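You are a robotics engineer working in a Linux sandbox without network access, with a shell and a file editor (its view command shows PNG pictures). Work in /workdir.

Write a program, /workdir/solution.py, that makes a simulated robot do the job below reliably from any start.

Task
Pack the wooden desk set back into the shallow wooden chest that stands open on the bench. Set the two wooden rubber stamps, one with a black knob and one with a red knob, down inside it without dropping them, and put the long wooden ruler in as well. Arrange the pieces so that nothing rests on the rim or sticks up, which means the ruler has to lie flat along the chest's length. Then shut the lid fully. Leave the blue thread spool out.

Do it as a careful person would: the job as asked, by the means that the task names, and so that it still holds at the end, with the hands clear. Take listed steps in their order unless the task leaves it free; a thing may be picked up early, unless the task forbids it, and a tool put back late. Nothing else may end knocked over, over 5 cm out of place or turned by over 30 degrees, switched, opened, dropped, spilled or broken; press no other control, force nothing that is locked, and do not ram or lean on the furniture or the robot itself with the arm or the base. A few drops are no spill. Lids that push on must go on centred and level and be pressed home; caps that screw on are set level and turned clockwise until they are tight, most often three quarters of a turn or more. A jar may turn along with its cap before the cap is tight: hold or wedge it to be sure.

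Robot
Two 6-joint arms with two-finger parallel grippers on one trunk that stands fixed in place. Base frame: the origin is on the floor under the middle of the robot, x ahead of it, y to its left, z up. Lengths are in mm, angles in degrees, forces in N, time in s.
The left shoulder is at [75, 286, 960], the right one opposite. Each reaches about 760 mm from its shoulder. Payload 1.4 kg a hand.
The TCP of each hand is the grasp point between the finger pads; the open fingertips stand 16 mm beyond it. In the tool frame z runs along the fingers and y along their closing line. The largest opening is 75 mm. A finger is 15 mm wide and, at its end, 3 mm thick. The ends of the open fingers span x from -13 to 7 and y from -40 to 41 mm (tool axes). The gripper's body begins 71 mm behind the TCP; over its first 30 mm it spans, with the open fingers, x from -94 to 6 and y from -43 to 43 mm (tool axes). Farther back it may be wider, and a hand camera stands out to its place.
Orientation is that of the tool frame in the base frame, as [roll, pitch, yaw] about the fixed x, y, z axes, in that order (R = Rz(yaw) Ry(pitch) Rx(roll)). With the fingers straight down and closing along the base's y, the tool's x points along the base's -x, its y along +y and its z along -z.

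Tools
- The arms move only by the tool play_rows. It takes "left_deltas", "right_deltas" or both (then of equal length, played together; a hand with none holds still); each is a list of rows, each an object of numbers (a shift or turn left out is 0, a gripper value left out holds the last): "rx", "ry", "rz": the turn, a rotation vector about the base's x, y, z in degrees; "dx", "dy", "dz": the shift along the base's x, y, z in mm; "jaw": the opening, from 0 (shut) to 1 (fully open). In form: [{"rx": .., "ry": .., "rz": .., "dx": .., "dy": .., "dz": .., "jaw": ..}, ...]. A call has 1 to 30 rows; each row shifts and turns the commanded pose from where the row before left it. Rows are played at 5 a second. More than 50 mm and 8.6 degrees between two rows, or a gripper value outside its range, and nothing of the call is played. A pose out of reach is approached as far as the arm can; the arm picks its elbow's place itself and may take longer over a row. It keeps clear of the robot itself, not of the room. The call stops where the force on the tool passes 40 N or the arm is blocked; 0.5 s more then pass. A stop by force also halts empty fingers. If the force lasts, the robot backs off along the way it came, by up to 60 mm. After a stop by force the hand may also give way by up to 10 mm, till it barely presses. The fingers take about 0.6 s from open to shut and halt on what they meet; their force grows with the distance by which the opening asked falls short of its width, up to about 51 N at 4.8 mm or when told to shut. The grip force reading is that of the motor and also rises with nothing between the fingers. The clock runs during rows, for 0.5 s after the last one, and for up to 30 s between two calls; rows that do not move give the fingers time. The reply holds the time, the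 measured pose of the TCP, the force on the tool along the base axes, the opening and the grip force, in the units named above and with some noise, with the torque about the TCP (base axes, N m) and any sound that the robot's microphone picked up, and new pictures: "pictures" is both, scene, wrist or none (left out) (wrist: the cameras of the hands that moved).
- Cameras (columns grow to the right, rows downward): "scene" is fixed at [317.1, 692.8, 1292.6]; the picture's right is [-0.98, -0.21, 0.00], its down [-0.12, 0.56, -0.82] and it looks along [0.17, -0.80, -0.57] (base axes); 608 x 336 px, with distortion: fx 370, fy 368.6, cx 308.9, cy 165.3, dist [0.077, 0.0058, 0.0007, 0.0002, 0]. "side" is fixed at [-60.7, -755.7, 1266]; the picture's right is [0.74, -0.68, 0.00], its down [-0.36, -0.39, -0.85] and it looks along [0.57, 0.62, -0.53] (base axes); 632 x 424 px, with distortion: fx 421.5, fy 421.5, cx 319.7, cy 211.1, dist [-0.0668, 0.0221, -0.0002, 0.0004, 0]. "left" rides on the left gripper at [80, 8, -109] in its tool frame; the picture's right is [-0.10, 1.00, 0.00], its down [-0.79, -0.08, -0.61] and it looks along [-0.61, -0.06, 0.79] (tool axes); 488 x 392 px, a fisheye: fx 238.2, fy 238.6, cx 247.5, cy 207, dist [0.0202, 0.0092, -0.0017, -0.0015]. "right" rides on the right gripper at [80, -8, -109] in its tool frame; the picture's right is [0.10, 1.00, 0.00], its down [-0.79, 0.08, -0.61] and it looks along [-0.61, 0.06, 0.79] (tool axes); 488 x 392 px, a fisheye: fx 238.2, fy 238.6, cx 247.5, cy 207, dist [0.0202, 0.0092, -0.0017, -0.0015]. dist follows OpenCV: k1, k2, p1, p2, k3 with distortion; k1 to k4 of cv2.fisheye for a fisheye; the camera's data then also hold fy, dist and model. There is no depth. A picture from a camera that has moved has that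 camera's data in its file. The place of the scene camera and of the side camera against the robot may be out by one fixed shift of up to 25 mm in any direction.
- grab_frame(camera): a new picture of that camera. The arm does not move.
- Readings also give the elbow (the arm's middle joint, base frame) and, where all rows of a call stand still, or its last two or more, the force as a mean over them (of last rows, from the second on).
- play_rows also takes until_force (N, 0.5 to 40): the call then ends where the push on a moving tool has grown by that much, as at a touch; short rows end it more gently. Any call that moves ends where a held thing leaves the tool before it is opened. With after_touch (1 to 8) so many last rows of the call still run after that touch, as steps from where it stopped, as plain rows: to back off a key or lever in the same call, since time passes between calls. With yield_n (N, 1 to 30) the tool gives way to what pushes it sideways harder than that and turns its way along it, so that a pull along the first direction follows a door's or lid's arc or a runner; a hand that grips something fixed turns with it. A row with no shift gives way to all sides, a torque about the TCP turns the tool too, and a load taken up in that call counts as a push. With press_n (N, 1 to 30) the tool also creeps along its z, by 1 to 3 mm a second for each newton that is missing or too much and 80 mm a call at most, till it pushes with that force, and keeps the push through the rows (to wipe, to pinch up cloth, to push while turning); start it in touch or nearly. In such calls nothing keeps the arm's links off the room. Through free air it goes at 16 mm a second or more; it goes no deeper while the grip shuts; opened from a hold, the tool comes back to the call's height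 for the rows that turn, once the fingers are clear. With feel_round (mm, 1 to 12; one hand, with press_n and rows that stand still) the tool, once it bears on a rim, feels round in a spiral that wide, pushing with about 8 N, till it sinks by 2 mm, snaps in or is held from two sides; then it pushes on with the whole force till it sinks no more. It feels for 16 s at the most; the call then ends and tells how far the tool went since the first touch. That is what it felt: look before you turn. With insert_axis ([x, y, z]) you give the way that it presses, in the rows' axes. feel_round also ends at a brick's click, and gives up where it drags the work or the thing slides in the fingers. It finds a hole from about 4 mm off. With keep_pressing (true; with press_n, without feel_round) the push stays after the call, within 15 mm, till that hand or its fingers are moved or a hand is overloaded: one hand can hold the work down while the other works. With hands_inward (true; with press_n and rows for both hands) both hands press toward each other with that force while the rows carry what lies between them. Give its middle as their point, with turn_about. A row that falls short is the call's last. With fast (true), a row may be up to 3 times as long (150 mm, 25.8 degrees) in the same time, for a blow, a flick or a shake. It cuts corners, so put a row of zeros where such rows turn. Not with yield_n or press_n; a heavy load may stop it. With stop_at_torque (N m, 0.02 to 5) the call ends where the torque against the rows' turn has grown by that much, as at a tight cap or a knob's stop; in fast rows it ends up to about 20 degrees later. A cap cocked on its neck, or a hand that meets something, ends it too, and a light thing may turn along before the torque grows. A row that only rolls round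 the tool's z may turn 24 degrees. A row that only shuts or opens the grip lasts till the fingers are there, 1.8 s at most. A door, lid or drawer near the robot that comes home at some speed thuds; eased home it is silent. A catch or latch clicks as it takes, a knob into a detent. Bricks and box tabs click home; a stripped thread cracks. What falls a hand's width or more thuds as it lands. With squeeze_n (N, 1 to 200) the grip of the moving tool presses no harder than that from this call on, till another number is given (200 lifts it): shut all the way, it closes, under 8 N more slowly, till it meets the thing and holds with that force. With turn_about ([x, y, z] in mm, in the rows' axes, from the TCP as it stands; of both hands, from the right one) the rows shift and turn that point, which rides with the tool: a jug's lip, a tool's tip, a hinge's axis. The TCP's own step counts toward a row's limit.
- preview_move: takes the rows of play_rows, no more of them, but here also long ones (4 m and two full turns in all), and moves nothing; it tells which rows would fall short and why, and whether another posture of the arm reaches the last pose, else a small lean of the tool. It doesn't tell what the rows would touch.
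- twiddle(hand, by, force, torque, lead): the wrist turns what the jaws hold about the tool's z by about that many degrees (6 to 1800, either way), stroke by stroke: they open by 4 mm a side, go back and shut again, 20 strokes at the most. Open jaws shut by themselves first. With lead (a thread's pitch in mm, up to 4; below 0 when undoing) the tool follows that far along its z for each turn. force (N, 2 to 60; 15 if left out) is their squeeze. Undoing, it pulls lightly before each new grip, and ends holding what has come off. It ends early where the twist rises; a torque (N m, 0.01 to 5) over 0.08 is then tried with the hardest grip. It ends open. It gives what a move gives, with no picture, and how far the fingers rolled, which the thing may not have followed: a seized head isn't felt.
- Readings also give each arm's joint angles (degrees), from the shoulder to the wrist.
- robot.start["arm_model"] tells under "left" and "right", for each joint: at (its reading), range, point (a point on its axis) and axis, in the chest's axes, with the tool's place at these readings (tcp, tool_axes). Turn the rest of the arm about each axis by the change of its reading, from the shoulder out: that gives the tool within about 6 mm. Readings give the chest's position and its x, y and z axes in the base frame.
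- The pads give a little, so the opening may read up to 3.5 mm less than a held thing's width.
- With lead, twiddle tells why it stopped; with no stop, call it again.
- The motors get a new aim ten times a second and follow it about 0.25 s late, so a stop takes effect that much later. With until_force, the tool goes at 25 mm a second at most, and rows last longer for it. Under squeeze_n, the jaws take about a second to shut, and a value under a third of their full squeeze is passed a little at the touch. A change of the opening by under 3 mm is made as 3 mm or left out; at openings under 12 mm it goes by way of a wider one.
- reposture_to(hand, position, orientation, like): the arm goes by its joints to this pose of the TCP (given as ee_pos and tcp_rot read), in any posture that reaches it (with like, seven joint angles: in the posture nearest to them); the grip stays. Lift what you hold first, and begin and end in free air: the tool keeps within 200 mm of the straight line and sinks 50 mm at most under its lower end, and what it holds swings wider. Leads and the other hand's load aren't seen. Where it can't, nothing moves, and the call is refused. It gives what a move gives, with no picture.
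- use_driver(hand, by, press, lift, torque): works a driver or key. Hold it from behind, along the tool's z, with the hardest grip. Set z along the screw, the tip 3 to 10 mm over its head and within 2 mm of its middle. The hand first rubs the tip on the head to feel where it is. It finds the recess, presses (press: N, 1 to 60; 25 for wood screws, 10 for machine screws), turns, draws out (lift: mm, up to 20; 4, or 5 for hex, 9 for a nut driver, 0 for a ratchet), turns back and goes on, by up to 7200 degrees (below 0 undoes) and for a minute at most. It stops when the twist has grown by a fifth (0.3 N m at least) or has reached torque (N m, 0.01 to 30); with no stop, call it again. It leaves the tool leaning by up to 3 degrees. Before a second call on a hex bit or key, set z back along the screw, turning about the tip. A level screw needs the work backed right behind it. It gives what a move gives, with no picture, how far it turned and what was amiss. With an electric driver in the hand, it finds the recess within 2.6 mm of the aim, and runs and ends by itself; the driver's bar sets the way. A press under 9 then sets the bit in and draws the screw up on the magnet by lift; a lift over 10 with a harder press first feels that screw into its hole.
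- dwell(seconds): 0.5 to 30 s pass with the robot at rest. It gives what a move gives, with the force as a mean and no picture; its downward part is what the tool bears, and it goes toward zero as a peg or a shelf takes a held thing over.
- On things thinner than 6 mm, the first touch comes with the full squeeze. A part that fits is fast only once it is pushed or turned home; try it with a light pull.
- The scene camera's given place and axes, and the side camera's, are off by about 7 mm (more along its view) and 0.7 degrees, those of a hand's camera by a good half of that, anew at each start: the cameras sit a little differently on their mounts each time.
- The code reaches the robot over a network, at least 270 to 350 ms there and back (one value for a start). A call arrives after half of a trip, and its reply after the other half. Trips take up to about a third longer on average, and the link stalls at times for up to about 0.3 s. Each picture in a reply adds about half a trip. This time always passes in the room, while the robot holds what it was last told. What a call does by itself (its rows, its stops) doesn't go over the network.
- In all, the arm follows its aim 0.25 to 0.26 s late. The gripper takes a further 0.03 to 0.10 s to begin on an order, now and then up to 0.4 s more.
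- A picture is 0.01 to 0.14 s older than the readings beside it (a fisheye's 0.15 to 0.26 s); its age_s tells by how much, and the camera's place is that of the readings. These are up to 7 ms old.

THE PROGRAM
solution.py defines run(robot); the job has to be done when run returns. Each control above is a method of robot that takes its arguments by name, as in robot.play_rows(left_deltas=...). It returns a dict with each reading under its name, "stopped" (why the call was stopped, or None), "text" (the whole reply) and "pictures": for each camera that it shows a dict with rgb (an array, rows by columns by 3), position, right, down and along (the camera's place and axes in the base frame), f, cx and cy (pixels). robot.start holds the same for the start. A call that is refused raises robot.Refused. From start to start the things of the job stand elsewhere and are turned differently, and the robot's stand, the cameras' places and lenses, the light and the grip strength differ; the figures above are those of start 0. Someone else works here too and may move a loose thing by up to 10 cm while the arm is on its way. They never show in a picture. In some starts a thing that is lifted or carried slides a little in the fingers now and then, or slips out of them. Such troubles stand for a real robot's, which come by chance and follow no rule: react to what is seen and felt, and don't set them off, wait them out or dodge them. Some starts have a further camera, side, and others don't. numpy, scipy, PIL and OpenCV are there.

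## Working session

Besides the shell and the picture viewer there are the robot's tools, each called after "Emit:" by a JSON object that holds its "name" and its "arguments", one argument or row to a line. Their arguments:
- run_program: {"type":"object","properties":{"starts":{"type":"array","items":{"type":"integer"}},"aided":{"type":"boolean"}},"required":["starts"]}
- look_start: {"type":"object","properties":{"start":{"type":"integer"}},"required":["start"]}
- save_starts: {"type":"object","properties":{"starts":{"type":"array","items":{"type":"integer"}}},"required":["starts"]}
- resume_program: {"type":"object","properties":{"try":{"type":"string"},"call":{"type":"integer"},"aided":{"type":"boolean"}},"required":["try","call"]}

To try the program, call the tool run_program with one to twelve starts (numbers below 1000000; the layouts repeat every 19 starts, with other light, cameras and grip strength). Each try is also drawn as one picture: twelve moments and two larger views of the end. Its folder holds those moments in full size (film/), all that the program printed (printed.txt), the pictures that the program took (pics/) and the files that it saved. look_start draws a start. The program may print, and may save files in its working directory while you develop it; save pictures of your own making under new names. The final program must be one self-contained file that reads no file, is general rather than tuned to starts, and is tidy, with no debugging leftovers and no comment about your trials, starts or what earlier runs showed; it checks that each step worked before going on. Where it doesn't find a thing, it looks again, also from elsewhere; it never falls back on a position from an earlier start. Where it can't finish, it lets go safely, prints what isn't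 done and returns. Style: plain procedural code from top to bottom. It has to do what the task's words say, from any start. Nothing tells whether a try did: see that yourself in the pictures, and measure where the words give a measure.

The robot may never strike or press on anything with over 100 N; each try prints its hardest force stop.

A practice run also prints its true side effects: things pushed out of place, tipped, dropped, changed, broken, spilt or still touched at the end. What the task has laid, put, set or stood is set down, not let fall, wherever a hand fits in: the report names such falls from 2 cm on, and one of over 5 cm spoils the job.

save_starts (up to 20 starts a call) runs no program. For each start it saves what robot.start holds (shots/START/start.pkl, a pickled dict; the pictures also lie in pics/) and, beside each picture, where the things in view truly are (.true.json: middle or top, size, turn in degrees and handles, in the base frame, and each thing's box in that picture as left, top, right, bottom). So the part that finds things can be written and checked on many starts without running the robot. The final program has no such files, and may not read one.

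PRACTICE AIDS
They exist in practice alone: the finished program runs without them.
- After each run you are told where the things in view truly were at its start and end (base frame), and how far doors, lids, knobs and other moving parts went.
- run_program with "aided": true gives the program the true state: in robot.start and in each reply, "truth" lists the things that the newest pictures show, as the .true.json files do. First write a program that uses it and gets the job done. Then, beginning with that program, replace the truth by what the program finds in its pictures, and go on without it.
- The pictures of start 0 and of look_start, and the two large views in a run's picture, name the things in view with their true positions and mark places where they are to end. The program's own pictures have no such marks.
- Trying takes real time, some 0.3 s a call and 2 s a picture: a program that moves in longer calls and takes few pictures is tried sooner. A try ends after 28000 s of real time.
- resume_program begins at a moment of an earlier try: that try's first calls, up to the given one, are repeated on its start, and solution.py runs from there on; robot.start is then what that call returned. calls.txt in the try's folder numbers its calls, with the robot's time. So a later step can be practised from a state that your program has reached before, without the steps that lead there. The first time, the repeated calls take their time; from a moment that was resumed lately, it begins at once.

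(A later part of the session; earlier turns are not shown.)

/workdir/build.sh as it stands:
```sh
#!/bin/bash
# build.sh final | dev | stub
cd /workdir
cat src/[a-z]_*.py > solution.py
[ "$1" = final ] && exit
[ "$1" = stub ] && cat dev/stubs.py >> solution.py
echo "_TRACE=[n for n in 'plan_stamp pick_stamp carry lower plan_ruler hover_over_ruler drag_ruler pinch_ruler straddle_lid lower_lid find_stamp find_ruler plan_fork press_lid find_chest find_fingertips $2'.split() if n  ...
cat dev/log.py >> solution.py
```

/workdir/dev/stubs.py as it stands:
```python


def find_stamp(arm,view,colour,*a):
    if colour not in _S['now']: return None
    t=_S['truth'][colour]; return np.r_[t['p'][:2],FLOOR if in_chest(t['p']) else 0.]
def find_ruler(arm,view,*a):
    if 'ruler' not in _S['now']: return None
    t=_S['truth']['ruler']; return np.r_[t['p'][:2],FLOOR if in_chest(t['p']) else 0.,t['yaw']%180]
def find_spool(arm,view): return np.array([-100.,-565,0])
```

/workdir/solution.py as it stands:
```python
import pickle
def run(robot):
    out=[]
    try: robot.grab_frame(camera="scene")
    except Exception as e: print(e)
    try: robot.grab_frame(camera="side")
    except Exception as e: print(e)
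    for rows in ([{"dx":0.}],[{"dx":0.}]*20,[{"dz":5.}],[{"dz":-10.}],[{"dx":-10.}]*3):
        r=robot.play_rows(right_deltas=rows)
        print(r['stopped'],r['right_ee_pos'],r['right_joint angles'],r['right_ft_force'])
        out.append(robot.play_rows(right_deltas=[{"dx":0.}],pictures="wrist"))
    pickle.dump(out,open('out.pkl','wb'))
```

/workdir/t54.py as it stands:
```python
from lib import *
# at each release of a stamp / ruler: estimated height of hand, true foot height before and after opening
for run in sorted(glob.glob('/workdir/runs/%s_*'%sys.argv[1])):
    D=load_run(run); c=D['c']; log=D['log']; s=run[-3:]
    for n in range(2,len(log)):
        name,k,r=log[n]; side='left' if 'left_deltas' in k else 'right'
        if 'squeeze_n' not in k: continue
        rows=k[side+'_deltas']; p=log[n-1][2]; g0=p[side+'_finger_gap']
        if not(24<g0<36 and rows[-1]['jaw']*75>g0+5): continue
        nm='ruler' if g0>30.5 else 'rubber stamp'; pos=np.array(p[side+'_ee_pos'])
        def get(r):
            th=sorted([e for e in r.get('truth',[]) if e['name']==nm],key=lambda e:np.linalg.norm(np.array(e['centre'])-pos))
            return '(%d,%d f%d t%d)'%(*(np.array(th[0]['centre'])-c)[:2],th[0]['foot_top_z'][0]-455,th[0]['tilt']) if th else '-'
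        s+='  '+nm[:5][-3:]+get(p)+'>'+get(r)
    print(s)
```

```bash
cd /workdir && ./build.sh dev && python3 -c "import ast;ast.parse(open('solution.py').read())"
```

```text
(no output)
```

Emit:
{"name": "run_program", "arguments": {
  "starts": [117,118,119,121,122,124,125,126,127,128,129,130],
  "aided": true
}}

```text
start 117: the program ran to its end; ended at 403 s after 225 calls; force stops 1, the hardest at 40 N; side effects: none; picture: runs/019_start117/film.png
truly, at the start (base frame, mm): rubber stamp middle [440.0, -240.0, 492.0], turned -90.0 degrees; silverware chest top [540.0, 85.0, 468.0], turned -90.0 degrees; rubber stamp middle [440.0, -360.0, 492.0], turned -90.0 degrees; ruler middle [540.0, -340.0, 456.0], turned -90.0 degrees; silverware chest lid middle [693.0, 85.0, 681.0], turned to 92.0 degrees (shut 0.0, open 92.0)
truly, at the end (base frame, mm): rubber stamp middle [597.0, -75.0, 504.0], turned -91.0 degrees; silverware chest top [540.0, 85.0, 468.0], turned -90.0 degrees; rubber stamp middle [597.0, 241.0, 504.0], turned -3.0 degrees; ruler middle [646.0, -369.0, 456.0], turned -94.0 degrees; silverware chest lid middle [693.0, 85.0, 681.0], turned to 92.0 degrees (shut 0.0, open 92.0)
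truly, parts that move: silverware chest lid turns from 0 (shut) to 92 (open) degrees: 92 at the start, 92 to 92 on the way, 92 at the end
Not done: the ruler could not be laid in the chest; the lid is not shut.
t 402.8 calls 225 looks 43 ['[90 169.1] MOVED ruler [   0. -425.] [  64. -445.] -92.0', '[91 170.2] MOVED ruler [  64. -445.] [  86. -452.] -94.0', '[117 220.6] NOTE right hand out of reach, approached as far as the arm can: row 4 (row 4: joint 2 at its end (', '[133 245.7] NOTE right hand out of reach, approached as far as the arm can: row 3 (row 3: joint 2 at its end (', '[160 295.4] STOP in row 5 (right hand): the force on the tool passed its limit at 40 N (the reading bl(57,-160', '[160 295.4] MOVED ruler [  90. -453.] [ 105. -454.] -95.0', '[183 328.6] NOTE right hand out of reach, approached as far as the arm can: row 3 (row 3: joint 2 at its end (', '[195 349.1] NOTE right hand out of reach, approached as far as the arm can: row 2 (row 2: joint 2 at its end (']

start 118: the program ran to its end; ended at 256 s after 149 calls; force stops 0; side effects: none; picture: runs/019_start118/film.png
truly, at the start (base frame, mm): rubber stamp middle [340.0, -240.0, 492.0], turned -90.0 degrees; silverware chest top [440.0, 85.0, 468.0], turned -90.0 degrees; rubber stamp middle [340.0, -360.0, 492.0], turned -90.0 degrees; ruler middle [440.0, -340.0, 456.0], turned -90.0 degrees; silverware chest lid middle [593.0, 85.0, 681.0], turned to 92.0 degrees (shut 0.0, open 92.0)
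truly, at the end (base frame, mm): rubber stamp middle [495.0, 13.0, 504.0], turned -66.0 degrees; silverware chest top [440.0, 85.0, 468.0], turned -90.0 degrees; rubber stamp middle [495.0, -73.0, 504.0], turned -96.0 degrees; ruler middle [392.0, 39.0, 468.0], turned -89.0 degrees; silverware chest lid middle [440.0, 85.0, 555.0], turned to -0.0 degrees (shut 0.0, open 92.0)
truly, parts that move: silverware chest lid turns from 0 (shut) to 92 (open) degrees: 92 at the start, -0 to 92 on the way, -0 at the end; box corner sash lock turns from 0 (shut) to 80 (open) degrees: -0 at the start, -0 to -0 on the way, -0 at the end
Done: the stamps and the ruler are in the chest, and its lid is shut.
t 255.9 calls 149 looks 24 ['[143 239.5] HEARD heard: thud']

start 119: the program ran to its end; ended at 240 s after 134 calls; force stops 0; side effects: none; picture: runs/019_start119/film.png
truly, at the start (base frame, mm): rubber stamp middle [340.0, -290.0, 492.0], turned -90.0 degrees; silverware chest top [440.0, 35.0, 468.0], turned -90.0 degrees; rubber stamp middle [340.0, -410.0, 492.0], turned -90.0 degrees; ruler middle [440.0, -390.0, 456.0], turned -90.0 degrees; silverware chest lid middle [593.0, 35.0, 681.0], turned to 92.0 degrees (shut 0.0, open 92.0)
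truly, at the end (base frame, mm): rubber stamp middle [497.0, -37.0, 504.0], turned -75.0 degrees; silverware chest top [440.0, 35.0, 468.0], turned -90.0 degrees; rubber stamp middle [491.0, -124.0, 504.0], turned -76.0 degrees; ruler middle [393.0, -14.0, 468.0], turned -89.0 degrees; silverware chest lid middle [440.0, 35.0, 555.0], turned to -0.0 degrees (shut 0.0, open 92.0)
truly, parts that move: silverware chest lid turns from 0 (shut) to 92 (open) degrees: 92 at the start, -0 to 92 on the way, -0 at the end; box corner sash lock turns from 0 (shut) to 80 (open) degrees: -0 at the start, -0 to -0 on the way, -0 at the end; box corner window crank turns from 0 (shut) to 2160 (open) degrees: -0 at the start, -0 to -0 on the way, -0 at the end
Done: the stamps and the ruler are in the chest, and its lid is shut.
t 239.8 calls 134 looks 24 []

start 121: the program ran to its end; ended at 246 s after 138 calls; force stops 0; side effects: none; picture: runs/019_start121/film.png
truly, at the start (base frame, mm): rubber stamp middle [390.0, -240.0, 492.0], turned -90.0 degrees; silverware chest top [490.0, 85.0, 468.0], turned -90.0 degrees; rubber stamp middle [390.0, -360.0, 492.0], turned -90.0 degrees; ruler middle [490.0, -340.0, 456.0], turned -90.0 degrees; silverware chest lid middle [643.0, 85.0, 681.0], turned to 92.0 degrees (shut 0.0, open 92.0)
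truly, at the end (base frame, mm): rubber stamp middle [549.0, 15.0, 504.0], turned -66.0 degrees; silverware chest top [490.0, 85.0, 468.0], turned -90.0 degrees; rubber stamp middle [546.0, -76.0, 504.0], turned -84.0 degrees; ruler middle [458.0, 35.0, 468.0], turned -89.0 degrees; silverware chest lid middle [490.0, 85.0, 555.0], turned to -0.0 degrees (shut 0.0, open 92.0)
truly, parts that move: silverware chest lid turns from 0 (shut) to 92 (open) degrees: 92 at the start, -0 to 92 on the way, -0 at the end; box corner sash lock turns from 0 (shut) to 80 (open) degrees: -0 at the start, -0 to -0 on the way, -0 at the end
Done: the stamps and the ruler are in the chest, and its lid is shut.
t 246.3 calls 138 looks 25 ['[71 129.4] MOVED ruler [  11. -425.] [ -11. -421.] -91.0']

start 122: the program ran to its end; ended at 329 s after 176 calls; force stops 0; side effects: none; picture: runs/019_start122/film.png
truly, at the start (base frame, mm): rubber stamp middle [440.0, -240.0, 492.0], turned -90.0 degrees; silverware chest top [540.0, 85.0, 468.0], turned -90.0 degrees; rubber stamp middle [440.0, -360.0, 492.0], turned -90.0 degrees; ruler middle [540.0, -340.0, 456.0], turned -90.0 degrees; silverware chest lid middle [693.0, 85.0, 681.0], turned to 92.0 degrees (shut 0.0, open 92.0)
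truly, at the end (base frame, mm): rubber stamp middle [593.0, -76.0, 504.0], turned -90.0 degrees; silverware chest top [540.0, 85.0, 468.0], turned -90.0 degrees; rubber stamp middle [597.0, 155.0, 504.0], turned -41.0 degrees; ruler middle [492.0, 34.0, 468.0], turned -89.0 degrees; silverware chest lid middle [540.0, 85.0, 555.0], turned to -0.0 degrees (shut 0.0, open 92.0)
truly, parts that move: silverware chest lid turns from 0 (shut) to 92 (open) degrees: 92 at the start, -0 to 92 on the way, -0 at the end; box corner sash lock turns from 0 (shut) to 80 (open) degrees: -0 at the start, -0 to -0 on the way, -0 at the end
Done: the stamps and the ruler are in the chest, and its lid is shut.
t 328.6 calls 176 looks 32 ['[97 182.1] MOVED ruler [   0. -425.] [  -2. -402.] -89.0', '[98 184.0] MOVED ruler [  -2. -402.] [ -41. -398.] -89.0', '[170 311.9] HEARD heard: thud']

start 124: the program ran to its end; ended at 470 s after 252 calls; force stops 0; side effects: none; picture: runs/019_start124/film.png
truly, at the start (base frame, mm): rubber stamp middle [440.0, -140.0, 492.0], turned -90.0 degrees; silverware chest top [540.0, 185.0, 468.0], turned -90.0 degrees; rubber stamp middle [440.0, -260.0, 492.0], turned -90.0 degrees; ruler middle [540.0, -240.0, 456.0], turned -90.0 degrees; silverware chest lid middle [693.0, 185.0, 681.0], turned to 92.0 degrees (shut 0.0, open 92.0)
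truly, at the end (base frame, mm): rubber stamp middle [597.0, 254.0, 504.0], turned -77.0 degrees; silverware chest top [540.0, 185.0, 468.0], turned -90.0 degrees; rubber stamp middle [599.0, 343.0, 504.0], turned -51.0 degrees; ruler middle [527.0, 136.0, 468.0], turned -88.0 degrees; silverware chest lid middle [540.0, 185.0, 555.0], turned to -0.0 degrees (shut 0.0, open 92.0)
truly, parts that move: silverware chest lid turns from 0 (shut) to 92 (open) degrees: 92 at the start, -0 to 92 on the way, -0 at the end; box corner sash lock turns from 0 (shut) to 80 (open) degrees: -0 at the start, -0 to -0 on the way, -0 at the end
Done: the stamps and the ruler are in the chest, and its lid is shut.
t 470.1 calls 252 looks 47 ['[121 226.5] MOVED ruler [   0. -425.] [  -8. -404.] -89.0', '[122 228.2] MOVED ruler [  -8. -404.] [ -38. -406.] -86.0', '[138 259.1] MOVED ruler [ -37. -406.] [ -19. -404.] -81.0', '[154 290.5] MOVED ruler [ -33. -405.] [  -6. -402.] -86.0', '[155 292.1] MOVED ruler [  -6. -402.] [ -28. -404.] -86.0', '[246 453.4] HEARD heard: thud']

start 125: the program ran to its end; ended at 416 s after 235 calls; force stops 0; side effects: none; picture: runs/019_start125/film.png
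truly, at the start (base frame, mm): rubber stamp middle [440.0, -140.0, 492.0], turned -90.0 degrees; silverware chest top [540.0, 185.0, 468.0], turned -90.0 degrees; rubber stamp middle [440.0, -260.0, 492.0], turned -90.0 degrees; ruler middle [540.0, -240.0, 456.0], turned -90.0 degrees; silverware chest lid middle [693.0, 185.0, 681.0], turned to 92.0 degrees (shut 0.0, open 92.0)
truly, at the end (base frame, mm): rubber stamp middle [597.0, 119.0, 504.0], turned -75.0 degrees; silverware chest top [540.0, 185.0, 468.0], turned -90.0 degrees; rubber stamp middle [595.0, 257.0, 504.0], turned -105.0 degrees; ruler middle [501.0, -222.0, 456.0], turned -93.0 degrees; silverware chest lid middle [693.0, 185.0, 681.0], turned to 92.0 degrees (shut 0.0, open 92.0)
truly, parts that move: silverware chest lid turns from 0 (shut) to 92 (open) degrees: 92 at the start, 92 to 92 on the way, 92 at the end
Not done: the ruler could not be laid in the chest; the lid is not shut.
t 415.5 calls 235 looks 54 ['[115 201.1] MOVED ruler [   0. -425.] [ -37. -399.] -90.0', '[126 221.9] MOVED ruler [ -44. -400.] [ -27. -398.] -90.0', '[127 223.5] MOVED ruler [ -27. -398.] [ -51. -402.] -88.0', '[139 245.7] MOVED ruler [ -51. -402.] [ -23. -398.] -93.0', '[140 247.3] MOVED ruler [ -23. -398.] [ -43. -401.] -92.0', '[150 266.9] MOVED ruler [ -43. -401.] [ -20. -400.] -94.0', '[151 268.5] MOVED ruler [ -20. -400.] [ -38. -404.] -93.0', '[192 338.3] MOVED ruler [ -38. -403.] [ -20. -402.] -95.0']

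start 126: the program ran to its end; ended at 246 s after 134 calls; force stops 1, the hardest at 40 N; side effects: none; picture: runs/019_start126/film.png
truly, at the start (base frame, mm): rubber stamp middle [340.0, -240.0, 492.0], turned -90.0 degrees; silverware chest top [440.0, 85.0, 468.0], turned -90.0 degrees; rubber stamp middle [340.0, -360.0, 492.0], turned -90.0 degrees; ruler middle [440.0, -340.0, 456.0], turned -90.0 degrees; silverware chest lid middle [593.0, 85.0, 681.0], turned to 92.0 degrees (shut 0.0, open 92.0)
truly, at the end (base frame, mm): rubber stamp middle [495.0, 14.0, 504.0], turned -65.0 degrees; silverware chest top [440.0, 85.0, 468.0], turned -90.0 degrees; rubber stamp middle [495.0, -76.0, 504.0], turned -96.0 degrees; ruler middle [391.0, 37.0, 468.0], turned -89.0 degrees; silverware chest lid middle [440.0, 85.0, 555.0], turned to -0.0 degrees (shut 0.0, open 92.0)
truly, parts that move: silverware chest lid turns from 0 (shut) to 92 (open) degrees: 92 at the start, -0 to 92 on the way, -0 at the end; box corner sash lock turns from 0 (shut) to 80 (open) degrees: -0 at the start, -0 to -0 on the way, -0 at the end
Done: the stamps and the ruler are in the chest, and its lid is shut.
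t 246.2 calls 134 looks 24 ['[127 228.1] STOP in row 23 (left hand): the force on the tool passed its limit at 40 N (the reading bl(55,-71,']

start 127: the program ran to its end; ended at 429 s after 236 calls; force stops 0; side effects: none; picture: runs/019_start127/film.png
truly, at the start (base frame, mm): rubber stamp middle [440.0, -240.0, 492.0], turned -90.0 degrees; silverware chest top [540.0, 85.0, 468.0], turned -90.0 degrees; rubber stamp middle [440.0, -360.0, 492.0], turned -90.0 degrees; ruler middle [540.0, -340.0, 456.0], turned -90.0 degrees; silverware chest lid middle [693.0, 85.0, 681.0], turned to 92.0 degrees (shut 0.0, open 92.0)
truly, at the end (base frame, mm): rubber stamp middle [594.0, -77.0, 504.0], turned -91.0 degrees; silverware chest top [540.0, 85.0, 468.0], turned -90.0 degrees; rubber stamp middle [600.0, 242.0, 504.0], turned -3.0 degrees; ruler middle [528.0, 39.0, 468.0], turned -89.0 degrees; silverware chest lid middle [540.0, 85.0, 555.0], turned to -0.0 degrees (shut 0.0, open 92.0)
truly, parts that move: silverware chest lid turns from 0 (shut) to 92 (open) degrees: 92 at the start, -0 to 92 on the way, -0 at the end; box corner sash lock turns from 0 (shut) to 80 (open) degrees: -0 at the start, -0 to -0 on the way, -0 at the end
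Done: the stamps and the ruler are in the chest, and its lid is shut.
t 428.4 calls 236 looks 43 ['[100 181.4] MOVED ruler [   0. -425.] [  -6. -408.] -88.0', '[101 183.0] MOVED ruler [  -6. -408.] [ -46. -405.] -92.0', '[120 217.5] MOVED ruler [ -45. -405.] [ -18. -407.] -91.0', '[134 246.5] MOVED ruler [  -8. -404.] [ -48. -400.] -91.0', '[150 276.9] MOVED ruler [ -48. -400.] [ -22. -401.] -90.0', '[230 412.1] HEARD heard: thud']

start 128: the program ran to its end; ended at 374 s after 211 calls; force stops 0; side effects: none; picture: runs/019_start128/film.png
truly, at the start (base frame, mm): rubber stamp middle [440.0, -140.0, 492.0], turned -90.0 degrees; silverware chest top [540.0, 185.0, 468.0], turned -90.0 degrees; rubber stamp middle [440.0, -260.0, 492.0], turned -90.0 degrees; ruler middle [540.0, -240.0, 456.0], turned -90.0 degrees; silverware chest lid middle [693.0, 185.0, 681.0], turned to 92.0 degrees (shut 0.0, open 92.0)
truly, at the end (base frame, mm): rubber stamp middle [600.0, 254.0, 504.0], turned -78.0 degrees; silverware chest top [540.0, 185.0, 468.0], turned -90.0 degrees; rubber stamp middle [594.0, 341.0, 504.0], turned -53.0 degrees; ruler middle [519.0, 137.0, 468.0], turned -90.0 degrees; silverware chest lid middle [540.0, 185.0, 555.0], turned to -0.0 degrees (shut 0.0, open 92.0)
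truly, parts that move: silverware chest lid turns from 0 (shut) to 92 (open) degrees: 92 at the start, -0 to 92 on the way, -0 at the end; box corner sash lock turns from 0 (shut) to 80 (open) degrees: -0 at the start, -0 to -0 on the way, -0 at the end
Done: the stamps and the ruler are in the chest, and its lid is shut.
t 373.7 calls 211 looks 38 ['[128 226.9] MOVED ruler [   0. -425.] [ -11. -403.] -89.0', '[129 228.5] MOVED ruler [ -11. -403.] [ -31. -402.] -89.0', '[205 357.7] HEARD heard: thud']

start 129: the program ran to its end; ended at 360 s after 205 calls; force stops 0; side effects: none; picture: runs/019_start129/film.png
truly, at the start (base frame, mm): rubber stamp middle [340.0, -240.0, 492.0], turned -90.0 degrees; silverware chest top [440.0, 85.0, 468.0], turned -90.0 degrees; rubber stamp middle [340.0, -360.0, 492.0], turned -90.0 degrees; ruler middle [440.0, -340.0, 456.0], turned -90.0 degrees; silverware chest lid middle [593.0, 85.0, 681.0], turned to 92.0 degrees (shut 0.0, open 92.0)
truly, at the end (base frame, mm): rubber stamp middle [496.0, 16.0, 504.0], turned -94.0 degrees; silverware chest top [440.0, 85.0, 468.0], turned -90.0 degrees; rubber stamp middle [495.0, -76.0, 504.0], turned -93.0 degrees; ruler middle [393.0, 34.0, 468.0], turned -90.0 degrees; silverware chest lid middle [440.0, 85.0, 555.0], turned to -0.0 degrees (shut 0.0, open 92.0)
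truly, parts that move: silverware chest lid turns from 0 (shut) to 92 (open) degrees: 92 at the start, -0 to 92 on the way, -0 at the end; box corner sash lock turns from 0 (shut) to 80 (open) degrees: -0 at the start, -0 to -0 on the way, -0 at the end
Done: the stamps and the ruler are in the chest, and its lid is shut.
t 359.6 calls 205 looks 31 ['[70 127.5] MOVED ruler [   0. -425.] [ -17. -480.] -90.0', '[90 161.8] STOP in row 2 (right hand): the arm was blocked; the commanded pose is now the measured bl(56,-69,1', '[103 180.6] STOP in row 1 (right hand): the arm was blocked; the commanded pose is now the measured bl(56,-69,', '[116 199.3] STOP in row 2 (right hand): the arm was blocked; the commanded pose is now the measured bl(56,-69,', '[187 321.1] HEARD heard: thud']

start 130: the program ran to its end; ended at 243 s after 134 calls; force stops 0; side effects: none; picture: runs/019_start130/film.png
truly, at the start (base frame, mm): rubber stamp middle [340.0, -240.0, 492.0], turned -90.0 degrees; silverware chest top [440.0, 85.0, 468.0], turned -90.0 degrees; rubber stamp middle [340.0, -360.0, 492.0], turned -90.0 degrees; ruler middle [440.0, -340.0, 456.0], turned -90.0 degrees; silverware chest lid middle [593.0, 85.0, 681.0], turned to 92.0 degrees (shut 0.0, open 92.0)
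truly, at the end (base frame, mm): rubber stamp middle [494.0, 13.0, 504.0], turned -96.0 degrees; silverware chest top [440.0, 85.0, 468.0], turned -90.0 degrees; rubber stamp middle [495.0, -75.0, 504.0], turned -94.0 degrees; ruler middle [395.0, 38.0, 468.0], turned -90.0 degrees; silverware chest lid middle [440.0, 85.0, 555.0], turned to -0.0 degrees (shut 0.0, open 92.0)
truly, parts that move: silverware chest lid turns from 0 (shut) to 92 (open) degrees: 92 at the start, -0 to 92 on the way, -0 at the end; box corner sash lock turns from 0 (shut) to 80 (open) degrees: -0 at the start, -0 to -0 on the way, -0 at the end
Done: the stamps and the ruler are in the chest, and its lid is shut.
t 242.6 calls 134 looks 24 ['[128 226.0] HEARD heard: thud']
```

```bash
cd /workdir && python3 t54.py 019; for s in 125 124 127; do echo == $s; sed -n '/plan_ruler/,/plan_fork/p' runs/019_start$s/trace.txt | grep -v "  go \|look#" | cut -c1-170 | head -60; done
```

```text
117  bbe(57,-160 f12 t0)>(57,-160 f12 t0)  bbe(-46,-110 f12 t5)>(-48,-112 f12 t0)  bbe(57,156 f12 t1)>(57,156 f12 t0)
118  bbe(55,-71 f12 t1)>(55,-72 f12 t0)  bbe(55,-158 f15 t1)>(55,-158 f12 t0)  ler(-48,-46 f12 t0)>(-48,-46 f12 t0)
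119  bbe(58,-71 f12 t2)>(57,-72 f12 t0)  bbe(52,-159 f13 t1)>(51,-159 f12 t0)  ler(-47,-49 f13 t1)>(-47,-49 f12 t0)
121  bbe(59,-70 f12 t1)>(59,-70 f12 t0)  bbe(56,-161 f14 t0)>(56,-161 f12 t0)  ler(-37,-50 f12 t6)>(-32,-50 f12 t0)
122  bbe(54,-160 f12 t1)>(53,-161 f12 t0)  bbe(-47,-111 f12 t1)>(-47,-112 f12 t0)  bbe(56,69 f12 t1)>(57,70 f12 t0)  ler(-48,-51 f14 t5)>(-48,-51 f12 t0)
124  bbe(-55,-133 f12 t0)>(-55,-133 f12 t0)  bbe(57,69 f12 t1)>(57,69 f12 t0)  bbe(-56,-134 f12 t1)>(-56,-135 f12 t0)  bbe(59,158 f12 t1)>(59,158 f12 t0)  ler(-18,-49 f14 t25)>(-13,-49 f12 t0)
125  bbe(57,-66 f13 t1)>(57,-66 f12 t0)  bbe(-58,-135 f14 t2)>(-59,-134 f12 t0)  bbe(55,71 f12 t1)>(55,72 f12 t0)
126  bbe(56,-70 f12 t3)>(55,-71 f12 t0)  bbe(56,-161 f13 t1)>(55,-161 f12 t0)  ler(-49,-48 f12 t1)>(-49,-48 f12 t0)
127  bbe(54,-162 f14 t1)>(54,-162 f12 t0)  bbe(-46,-112 f13 t1)>(-47,-113 f12 t0)  bbe(59,158 f12 t1)>(60,157 f12 t0)  ler(-17,-46 f13 t26)>(-12,-46 f12 t0)
128  bbe(-59,-133 f12 t1)>(-59,-133 f12 t0)  bbe(60,69 f13 t1)>(60,69 f12 t0)  bbe(-59,-136 f12 t1)>(-60,-136 f12 t0)  bbe(55,156 f12 t1)>(54,156 f12 t0)  ler(-22,-48 f13 t21)>(-21,-48 f12 t0)
129  bbe(56,-69 f12 t1)>(56,-69 f12 t0)  bbe(56,-160 f14 t1)>(55,-161 f12 t0)  ler(-12,-480 f0 t1)>(-11,-480 f0 t0)  ler(-47,-51 f12 t1)>(-47,-51 f12 t0)
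130  bbe(54,-72 f12 t1)>(54,-72 f12 t0)  bbe(56,-159 f14 t1)>(55,-160 f12 t0)  ler(-44,-46 f13 t1)>(-44,-46 f12 t0)
== 125
[99 171.0] plan_ruler right  -> ([ -60. -402.    0.   90.],(100,25),-24,30) at [-262.5 -520.6  531.4] gap 56.2
[105 184.2] find_ruler right 1.32/0.00 [  -1.  -432.3    0.    90. ] -> [  -4.  -431.3    0.    90.3] 
[109 190.6] find_ruler right 0.89/0.00 [  -4.  -431.3    0.    90.3] -> [  -7.  -431.3    0.    90.3] 
[114 196.8] find_ruler right 0.81/0.00 [  -7.  -431.3    0.    90.3] -> [  -7.  -431.3    0.    90.6] 
[114 196.8] hover_over_ruler right   -> True at [ -15.9 -431.    31.2] gap 75.1
[115 201.1] MOVED ruler [   0. -425.] [ -37. -399.] -90.0
[116 202.7] drag_ruler right  [ -60. -402.    0.   90.] -> None at [ -62.9 -402.2   46.9] gap 75.1
[119 207.3] find_ruler right 1.50/0.00 [ -60. -402.    0.   90.] -> [ -47.  -408.     0.    89.7] 
[119 207.3] plan_ruler right  -> ([ -60. -402.    0.   90.],(100,25),-24,30) at [ -61.6 -402.3  176. ] gap 75.1
[123 214.5] find_ruler right 1.43/0.00 [ -47.  -408.     0.    89.7] -> [ -48.  -407.     0.    89.7] 
[125 218.5] find_ruler right 1.03/0.00 [ -48.  -407.     0.    89.7] -> [ -49.  -406.     0.    89.7] 
[125 218.5] hover_over_ruler right   -> True at [ -54.1 -407.6   31.4] gap 75.1
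[126 221.9] MOVED ruler [ -44. -400.] [ -27. -398.] -90.0
[127 223.5] MOVED ruler [ -27. -398.] [ -51. -402.] -88.0
[127 223.5] drag_ruler right  [ -60. -402.    0.   90.] -> None at [ -68.4 -408.1   34.8] gap 75.1
[130 228.3] find_ruler right 1.56/0.00 [ -60. -402.    0.   90.] -> [ -53.9 -406.8    0.    92. ] 
[130 228.3] plan_ruler right  -> ([ -40. -402.    0.   82.],(100,25),-24,30) at [ -66.7 -406.7  175.2] gap 75.1
[134 235.5] find_ruler right 1.46/0.00 [ -53.9 -406.8    0.    92. ] -> [ -53.9 -407.8    0.    91.7] 
[138 241.8] find_ruler right 1.01/0.00 [ -53.9 -407.8    0.    91.7] -> [ -55.1 -407.8    0.    92. ] 
[138 241.8] hover_over_ruler right   -> True at [ -60.5 -408.1   31.4] gap 75.1
[139 245.7] MOVED ruler [ -51. -402.] [ -23. -398.] -93.0
[140 247.3] MOVED ruler [ -23. -398.] [ -43. -401.] -92.0
[140 247.3] drag_ruler right  [ -40. -402.    0.   82.] -> None at [ -50.5 -406.5   39.2] gap 75.1
[143 251.9] find_ruler right 1.63/0.00 [ -40. -402.    0.   82.] -> [ -45.2 -404.8    0.    88.3] 
[143 251.9] plan_ruler right  -> ([ -40. -402.    0.   82.],(100,25),-24,30) at [ -49.6 -402.   174.6] gap 75.1
[147 259.1] find_ruler right 1.45/0.00 [ -45.2 -404.8    0.    88.3] -> [ -46.2 -405.8    0.    88.3] 
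[149 263.2] find_ruler right 0.97/0.00 [ -46.2 -405.8    0.    88.3] -> [ -47.1 -406.7    0.    88.3] 
[149 263.2] hover_over_ruler right   -> True at [ -54.4 -405.5   31.6] gap 75.1
[150 266.9] MOVED ruler [ -43. -401.] [ -20. -400.] -94.0
[151 268.5] MOVED ruler [ -20. -400.] [ -38. -404.] -93.0
[151 268.5] drag_ruler right  [ -40. -402.    0.   82.] -> None at [ -46.3 -405.1   37.1] gap 75.1
[154 273.1] find_ruler right 1.66/0.00 [ -40. -402.    0.   82.] -> [ -39.3 -406.     0.    87. ] 
[154 273.1] plan_ruler right  -> ([ -40. -402.    0.   82.],(100,25),-24,30) at [ -46.9 -402.9  176.6] gap 75.1
[158 280.2] find_ruler right 1.40/0.00 [ -39.3 -406.     0.    87. ] -> [ -39.6 -410.     0.    86.6] 
[162 286.2] find_ruler right 0.71/0.00 [ -39.6 -410.     0.    86.6] -> [ -37.  -332.7    0.    86.7] 
[162 286.2] hover_over_ruler right   -> False at [ -45.7 -409.6   31.6] gap 75.1
[162 286.2] drag_ruler right  [ -40. -402.    0.   82.] -> None at [ -45.7 -409.6   31.6] gap 75.1
[165 292.4] find_ruler right 1.58/0.00 [ -37.  -332.7    0.    86.7] -> [ -38.8 -406.7    0.    87. ] 
[165 292.4] plan_ruler right  -> ([ -40. -402.    0.   82.],(100,25),-20,30) at [ -52.4 -411.2  163.2] gap 75.1
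[170 300.4] find_ruler right 1.46/0.00 [ -38.8 -406.7    0.    87. ] -> [ -40.1 -406.7    0.    87. ] 
[177 309.5] find_ruler right 0.86/0.00 [ -40.1 -406.7    0.    87. ] -> [ -41.2 -406.6    0.    86.6] 
[180 314.0] find_ruler right 0.96/0.00 [ -41.2 -406.6    0.    86.6] -> [ -40.4 -406.6    0.    86.6] 
[180 314.0] hover_over_ruler right   -> True at [ -46.4 -405.4   32. ] gap 75.1
[182 319.0] drag_ruler right  [ -40. -402.    0.   82.] -> None at [ -42.1 -401.3   47.7] gap 75.1
[185 323.6] find_ruler right 1.65/0.00 [ -40. -402.    0.   82.] -> [ -38.4 -406.1    0.    87. ] 
[185 323.6] plan_ruler right  -> ([ -40. -402.    0.   82.],(100,25),-20,30) at [ -39.3 -399.5  175.7] gap 75.1
[189 330.6] find_ruler right 1.46/0.00 [ -38.4 -406.1    0.    87. ] -> [ -39.2 -406.     0.    86.6] 
[191 334.8] find_ruler right 0.95/0.00 [ -39.2 -406.     0.    86.6] -> [ -41.3 -405.8    0.    87. ] 
[191 334.8] hover_over_ruler right   -> True at [ -45.9 -405.4   30. ] gap 75.1
[192 338.3] MOVED ruler [ -38. -403.] [ -20. -402.] -95.0
[193 339.9] MOVED ruler [ -20. -402.] [ -37. -405.] -94.0
[193 339.9] drag_ruler right  [ -40. -402.    0.   82.] -> None at [ -46.9 -405.9   39.4] gap 75.1
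[196 344.5] find_ruler right 1.56/0.00 [ -40. -402.    0.   82.] -> [ -38.3 -407.1    0.    86.3] 
[196 344.5] plan_ruler right  -> ([ -40. -402.    0.   82.],(100,25),-20,30) at [ -46.2 -404.8  174.1] gap 75.1
[200 351.3] find_ruler right 1.44/0.00 [ -38.3 -407.1    0.    86.3] -> [ -38.3 -408.1    0.    86.3] 
[202 355.3] find_ruler right 0.97/0.00 [ -38.3 -408.1    0.    86.3] -> [ -39.3 -409.1    0.    86. ] 
[202 355.3] hover_over_ruler right   -> True at [ -45.7 -408.4   31.6] gap 75.1
[203 358.6] MOVED ruler [ -37. -405.] [ -15. -404.] -95.0
[204 360.2] MOVED ruler [ -15. -404.] [ -34. -406.] -94.0
[204 360.2] drag_ruler right  [ -40. -402.    0.   82.] -> None at [ -45.2 -404.1   36. ] gap 75.1
== 124
[112 204.9] plan_ruler right  -> ([ -40. -402.    0.   90.],(100,20),-20,25) at [-253.9 -520.2  529.3] gap 55.9
[118 218.0] find_ruler right 1.29/0.00 [  -1.  -429.7    0.    90. ] -> [  -0.  -429.7    0.    90.3] 
[120 222.2] find_ruler right 0.85/0.00 [  -0.  -429.7    0.    90.3] -> [  -1.  -429.7    0.    90.6] 
[120 222.2] hover_over_ruler right   -> True at [  -6.2 -428.6   31. ] gap 74.9
[121 226.5] MOVED ruler [   0. -425.] [  -8. -404.] -89.0
[122 228.2] MOVED ruler [  -8. -404.] [ -38. -406.] -86.0
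[122 228.2] drag_ruler right  [ -40. -402.    0.   90.] -> None at [ -47.7 -407.3   38.6] gap 74.9
[125 233.0] find_ruler right 1.61/0.00 [ -40. -402.    0.   90.] -> [ -37.8 -409.9    0.    94. ] 
[125 233.0] plan_ruler right  -> ([ -37.8 -409.9    0.    94. ],(100,20),-20,25) at [ -46.9 -406.9  174.3] gap 74.9
[129 243.8] find_ruler right 1.50/0.00 [ -37.8 -409.9    0.    94. ] -> [ -38.2 -409.9    0.    93.7] 
[136 253.4] find_ruler right 1.01/0.00 [ -38.2 -409.9    0.    93.7] -> [ -38.4 -407.9    0.    94. ] 
[136 253.4] hover_over_ruler right   -> True at [ -31.2 -514.5   28.8] gap 55.1
[138 259.1] MOVED ruler [ -37. -406.] [ -19. -404.] -81.0
[139 260.4] pinch_ruler right  (100,20) -> False at [ -15.2 -515.6   19. ] gap 0.4
[142 266.4] find_ruler right 1.44/0.00 [ -38.4 -407.9    0.    94. ] -> [ -33.  -407.3    0.    96.3] 
[142 266.4] plan_ruler right  -> ([ -20. -402.    0.   82.],(100,20),-20,25) at [ -23.2 -515.7  157.8] gap 44.1
[148 279.0] find_ruler right 1.41/0.00 [ -33.  -407.3    0.    96.3] -> [ -33.5 -409.4    0.    96.3] 
[153 286.2] find_ruler right 0.86/0.00 [ -33.5 -409.4    0.    96.3] -> [ -34.4 -410.5    0.    96.3] 
[153 286.2] hover_over_ruler right   -> True at [ -40.7 -410.8   30.7] gap 74.9
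[154 290.5] MOVED ruler [ -33. -405.] [  -6. -402.] -86.0
[155 292.1] MOVED ruler [  -6. -402.] [ -28. -404.] -86.0
[155 292.1] drag_ruler right  [ -20. -402.    0.   82.] -> None at [ -34.9 -406.5   34.5] gap 74.9
[158 297.0] find_ruler right 1.62/0.00 [ -20. -402.    0.   82.] -> [ -27.2 -404.5    0.    94. ] 
[158 297.0] plan_ruler right  -> ([ -40. -402.    0.   90.],(100,20),-20,25) at [ -32.3 -404.6  176.5] gap 74.9
[163 305.9] find_ruler right 1.43/0.00 [ -27.2 -404.5    0.    94. ] -> [ -28.2 -409.6    0.    93.7] 
[170 315.6] find_ruler right 0.86/0.00 [ -28.2 -409.6    0.    93.7] -> [ -27.8 -408.6    0.    94. ] 
[170 315.6] hover_over_ruler right   -> True at [ -37.1 -411.    30.6] gap 74.9
[172 320.9] drag_ruler right  [ -40. -402.    0.   90.] -> None at [ -38.  -404.2   50.3] gap 74.9
[175 325.7] find_ruler right 1.69/0.00 [ -40. -402.    0.   90.] -> [ -33.9 -405.8    0.    92. ] 
[175 325.7] plan_ruler right  -> ([ -33.9 -405.8    0.    92. ],(100,20),-20,25) at [ -37.1 -402.8  173.5] gap 74.9
[179 336.9] find_ruler right 1.50/0.00 [ -33.9 -405.8    0.    92. ] -> [ -34.5 -407.8    0.    92. ] 
[181 341.1] find_ruler right 0.97/0.00 [ -34.5 -407.8    0.    92. ] -> [ -34.7 -407.8    0.    91.7] 
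[181 341.1] hover_over_ruler right   -> True at [ -29.5 -513.5   28.4] gap 53.6
[184 347.5] pinch_ruler right  (100,20) -> True at [ -21.6 -514.4   15.9] gap 33.1
[192 363.6] lower right [ -26.4 -160.7   37.3] R -> None at [ -22.4 -157.    38. ] gap 33.1
[192 363.6] carry  right [ -26.4 -160.7   37.3] R ((0,25,110),(0,25,60),(0,0,14)) -> None 
[195 368.3] find_ruler right 0.76/0.00 [-20.  -55.2  23.7  90. ] -> [-11.  -55.2  13.5  90.3] 
[198 374.7] find_stamp right 0.19/0.31 black [55.4 70.9 14.9] -> None 
[198 374.7] find_stamp right 0.19/0.31 red [ 56.5 159.3  15.2] -> None 
[198 374.7] find_ruler right 1.39/0.31 [-11.  -55.2  13.5  90.3] -> [-12.3 -47.2  13.5  91.3] 
[201 383.8] find_stamp left 0.59/0.50 black [55.4 70.9 14.9] -> [55.1 68.7 15. ] 
[201 383.8] find_stamp left 0.59/0.59 red [ 56.5 159.3  15.2] -> [ 58.5 156.   15.2] 
[201 383.8] plan_fork  -> (left,R,70.0) 
== 127
[89 157.6] plan_ruler right  -> ([ -50. -402.    0.   90.],(60,10),-20,25) at [-255.3 -416.5  533.5] gap 56.1
[95 170.6] find_ruler right 1.15/0.00 [  -3.  -427.7    0.    90. ] -> [  -2.  -427.7    0.    90.3] 
[99 176.9] find_ruler right 0.73/0.00 [  -2.  -427.7    0.    90.3] -> [  -3.  -428.7    0.    90.3] 
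[99 176.9] hover_over_ruler right   -> True at [  -8.2 -427.4   31.6] gap 74.6
[100 181.4] MOVED ruler [   0. -425.] [  -6. -408.] -88.0
[101 183.0] MOVED ruler [  -6. -408.] [ -46. -405.] -92.0
[101 183.0] drag_ruler right  [ -50. -402.    0.   90.] -> None at [ -63.8 -404.5   36. ] gap 74.6
[104 187.7] find_ruler right 1.30/0.00 [ -50. -402.    0.   90.] -> [ -47.2 -406.1    0.    88.3] 
[104 187.7] plan_ruler right  -> ([ -47.2 -406.1    0.    88.3],(60,10),-20,25) at [ -63.7 -403.   177.2] gap 74.6
[108 198.0] find_ruler right 1.45/0.00 [ -47.2 -406.1    0.    88.3] -> [ -48.1 -412.1    0.    88. ] 
[115 207.4] find_ruler right 1.34/0.00 [ -48.1 -412.1    0.    88. ] -> [ -47.  -412.1    0.    88.3] 
[118 212.0] find_ruler right 1.41/0.00 [ -47.  -412.1    0.    88.3] -> [ -47.  -412.1    0.    88.3] 
[118 212.0] hover_over_ruler right   -> True at [ -46.9 -474.4   31.2] gap 55.1
[120 217.5] MOVED ruler [ -45. -405.] [ -18. -407.] -91.0
[121 218.7] pinch_ruler right  (60,10) -> False at [ -34.5 -476.1   21. ] gap 0.0
[124 224.8] find_ruler right 1.29/0.00 [ -47.  -412.1    0.    88.3] -> [ -19.  -412.1    0.    89.3] 
[124 224.8] plan_ruler right  -> ([ -50. -402.    0.   90.],(60,10),-20,25) at [ -42.  -475.   159.2] gap 43.9
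[130 237.2] find_ruler right 1.21/0.00 [ -19.  -412.1    0.    89.3] -> [ -20.  -412.1    0.    89.3] 
[132 241.2] find_ruler right 0.74/0.00 [ -20.  -412.1    0.    89.3] -> [ -21.  -412.1    0.    89. ] 
[132 241.2] hover_over_ruler right   -> True at [ -25.7 -412.4   32.2] gap 74.9
[134 246.5] MOVED ruler [  -8. -404.] [ -48. -400.] -91.0
[134 246.5] drag_ruler right  [ -50. -402.    0.   90.] -> None at [ -60.2 -403.3   36.4] gap 74.9
[137 251.2] find_ruler right 1.47/0.00 [ -50. -402.    0.   90.] -> [ -49.1 -403.     0.    89. ] 
[137 251.2] plan_ruler right  -> ([ -49.1 -403.     0.    89. ],(60,10),-20,25) at [ -58.5 -403.1  175.3] gap 74.9
[141 261.7] find_ruler right 1.44/0.00 [ -49.1 -403.     0.    89. ] -> [ -50.  -405.     0.    88.6] 
[148 271.1] find_ruler right 1.43/0.00 [ -50.  -405.     0.    88.6] -> [ -49.  -405.     0.    88.6] 
[148 271.1] hover_over_ruler right   -> True at [ -48.6 -468.4   30. ] gap 53.5
[150 276.9] MOVED ruler [ -48. -400.] [ -22. -401.] -90.0
[151 278.2] pinch_ruler right  (60,10) -> False at [ -36.3 -469.8   20.9] gap 0.0
[154 283.2] find_ruler right 1.21/0.00 [ -49.  -405.     0.    88.6] -> [ -37.6 -407.9    0.    87. ] 
[154 283.2] plan_ruler right  -> ([ -37.6 -407.9    0.    87. ],(60,10),-20,25) at [ -43.9 -468.9  157.8] gap 43.9
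[159 292.7] find_ruler right 1.47/0.00 [ -37.6 -407.9    0.    87. ] -> [ -36.8 -408.9    0.    86.6] 
[161 296.8] find_ruler right 1.31/0.00 [ -36.8 -408.9    0.    86.6] -> [ -37.1 -408.9    0.    87. ] 
[161 296.8] hover_over_ruler right   -> True at [ -39.5 -471.3   30. ] gap 54.1
[164 303.3] pinch_ruler right  (60,10) -> True at [ -31.9 -473.    17.9] gap 33.0
[172 318.5] lower right [ -26.7 -118.    38. ] R -> None at [ -22.7 -114.3   39.6] gap 33.0
[172 318.5] carry  right [ -26.7 -118.    38. ] R ((0,25,110),(0,25,60),(0,0,14)) -> None 
[175 324.0] find_ruler right 0.83/0.00 [-20.  -55.2  23.7  90. ] -> [-11.2 -51.9  13.5  92. ] 
[178 330.3] find_stamp right 0.43/0.50 black [  55.2 -161.4   14.7] -> [  57.5 -163.6   14.7] 
[178 330.3] find_stamp right 0.00/0.43 red [ 59.5 158.7  15.1] -> None 
[178 330.3] find_ruler right 1.38/0.43 [-11.2 -51.9  13.5  92. ] -> [-10.4 -44.9  13.5  91.7] 
[181 339.2] find_stamp left 0.30/0.57 red [ 59.5 158.7  15.1] -> [ 62.7 157.5  14.5] 
[181 339.2] plan_fork  -> (left,R,70.0) 
```

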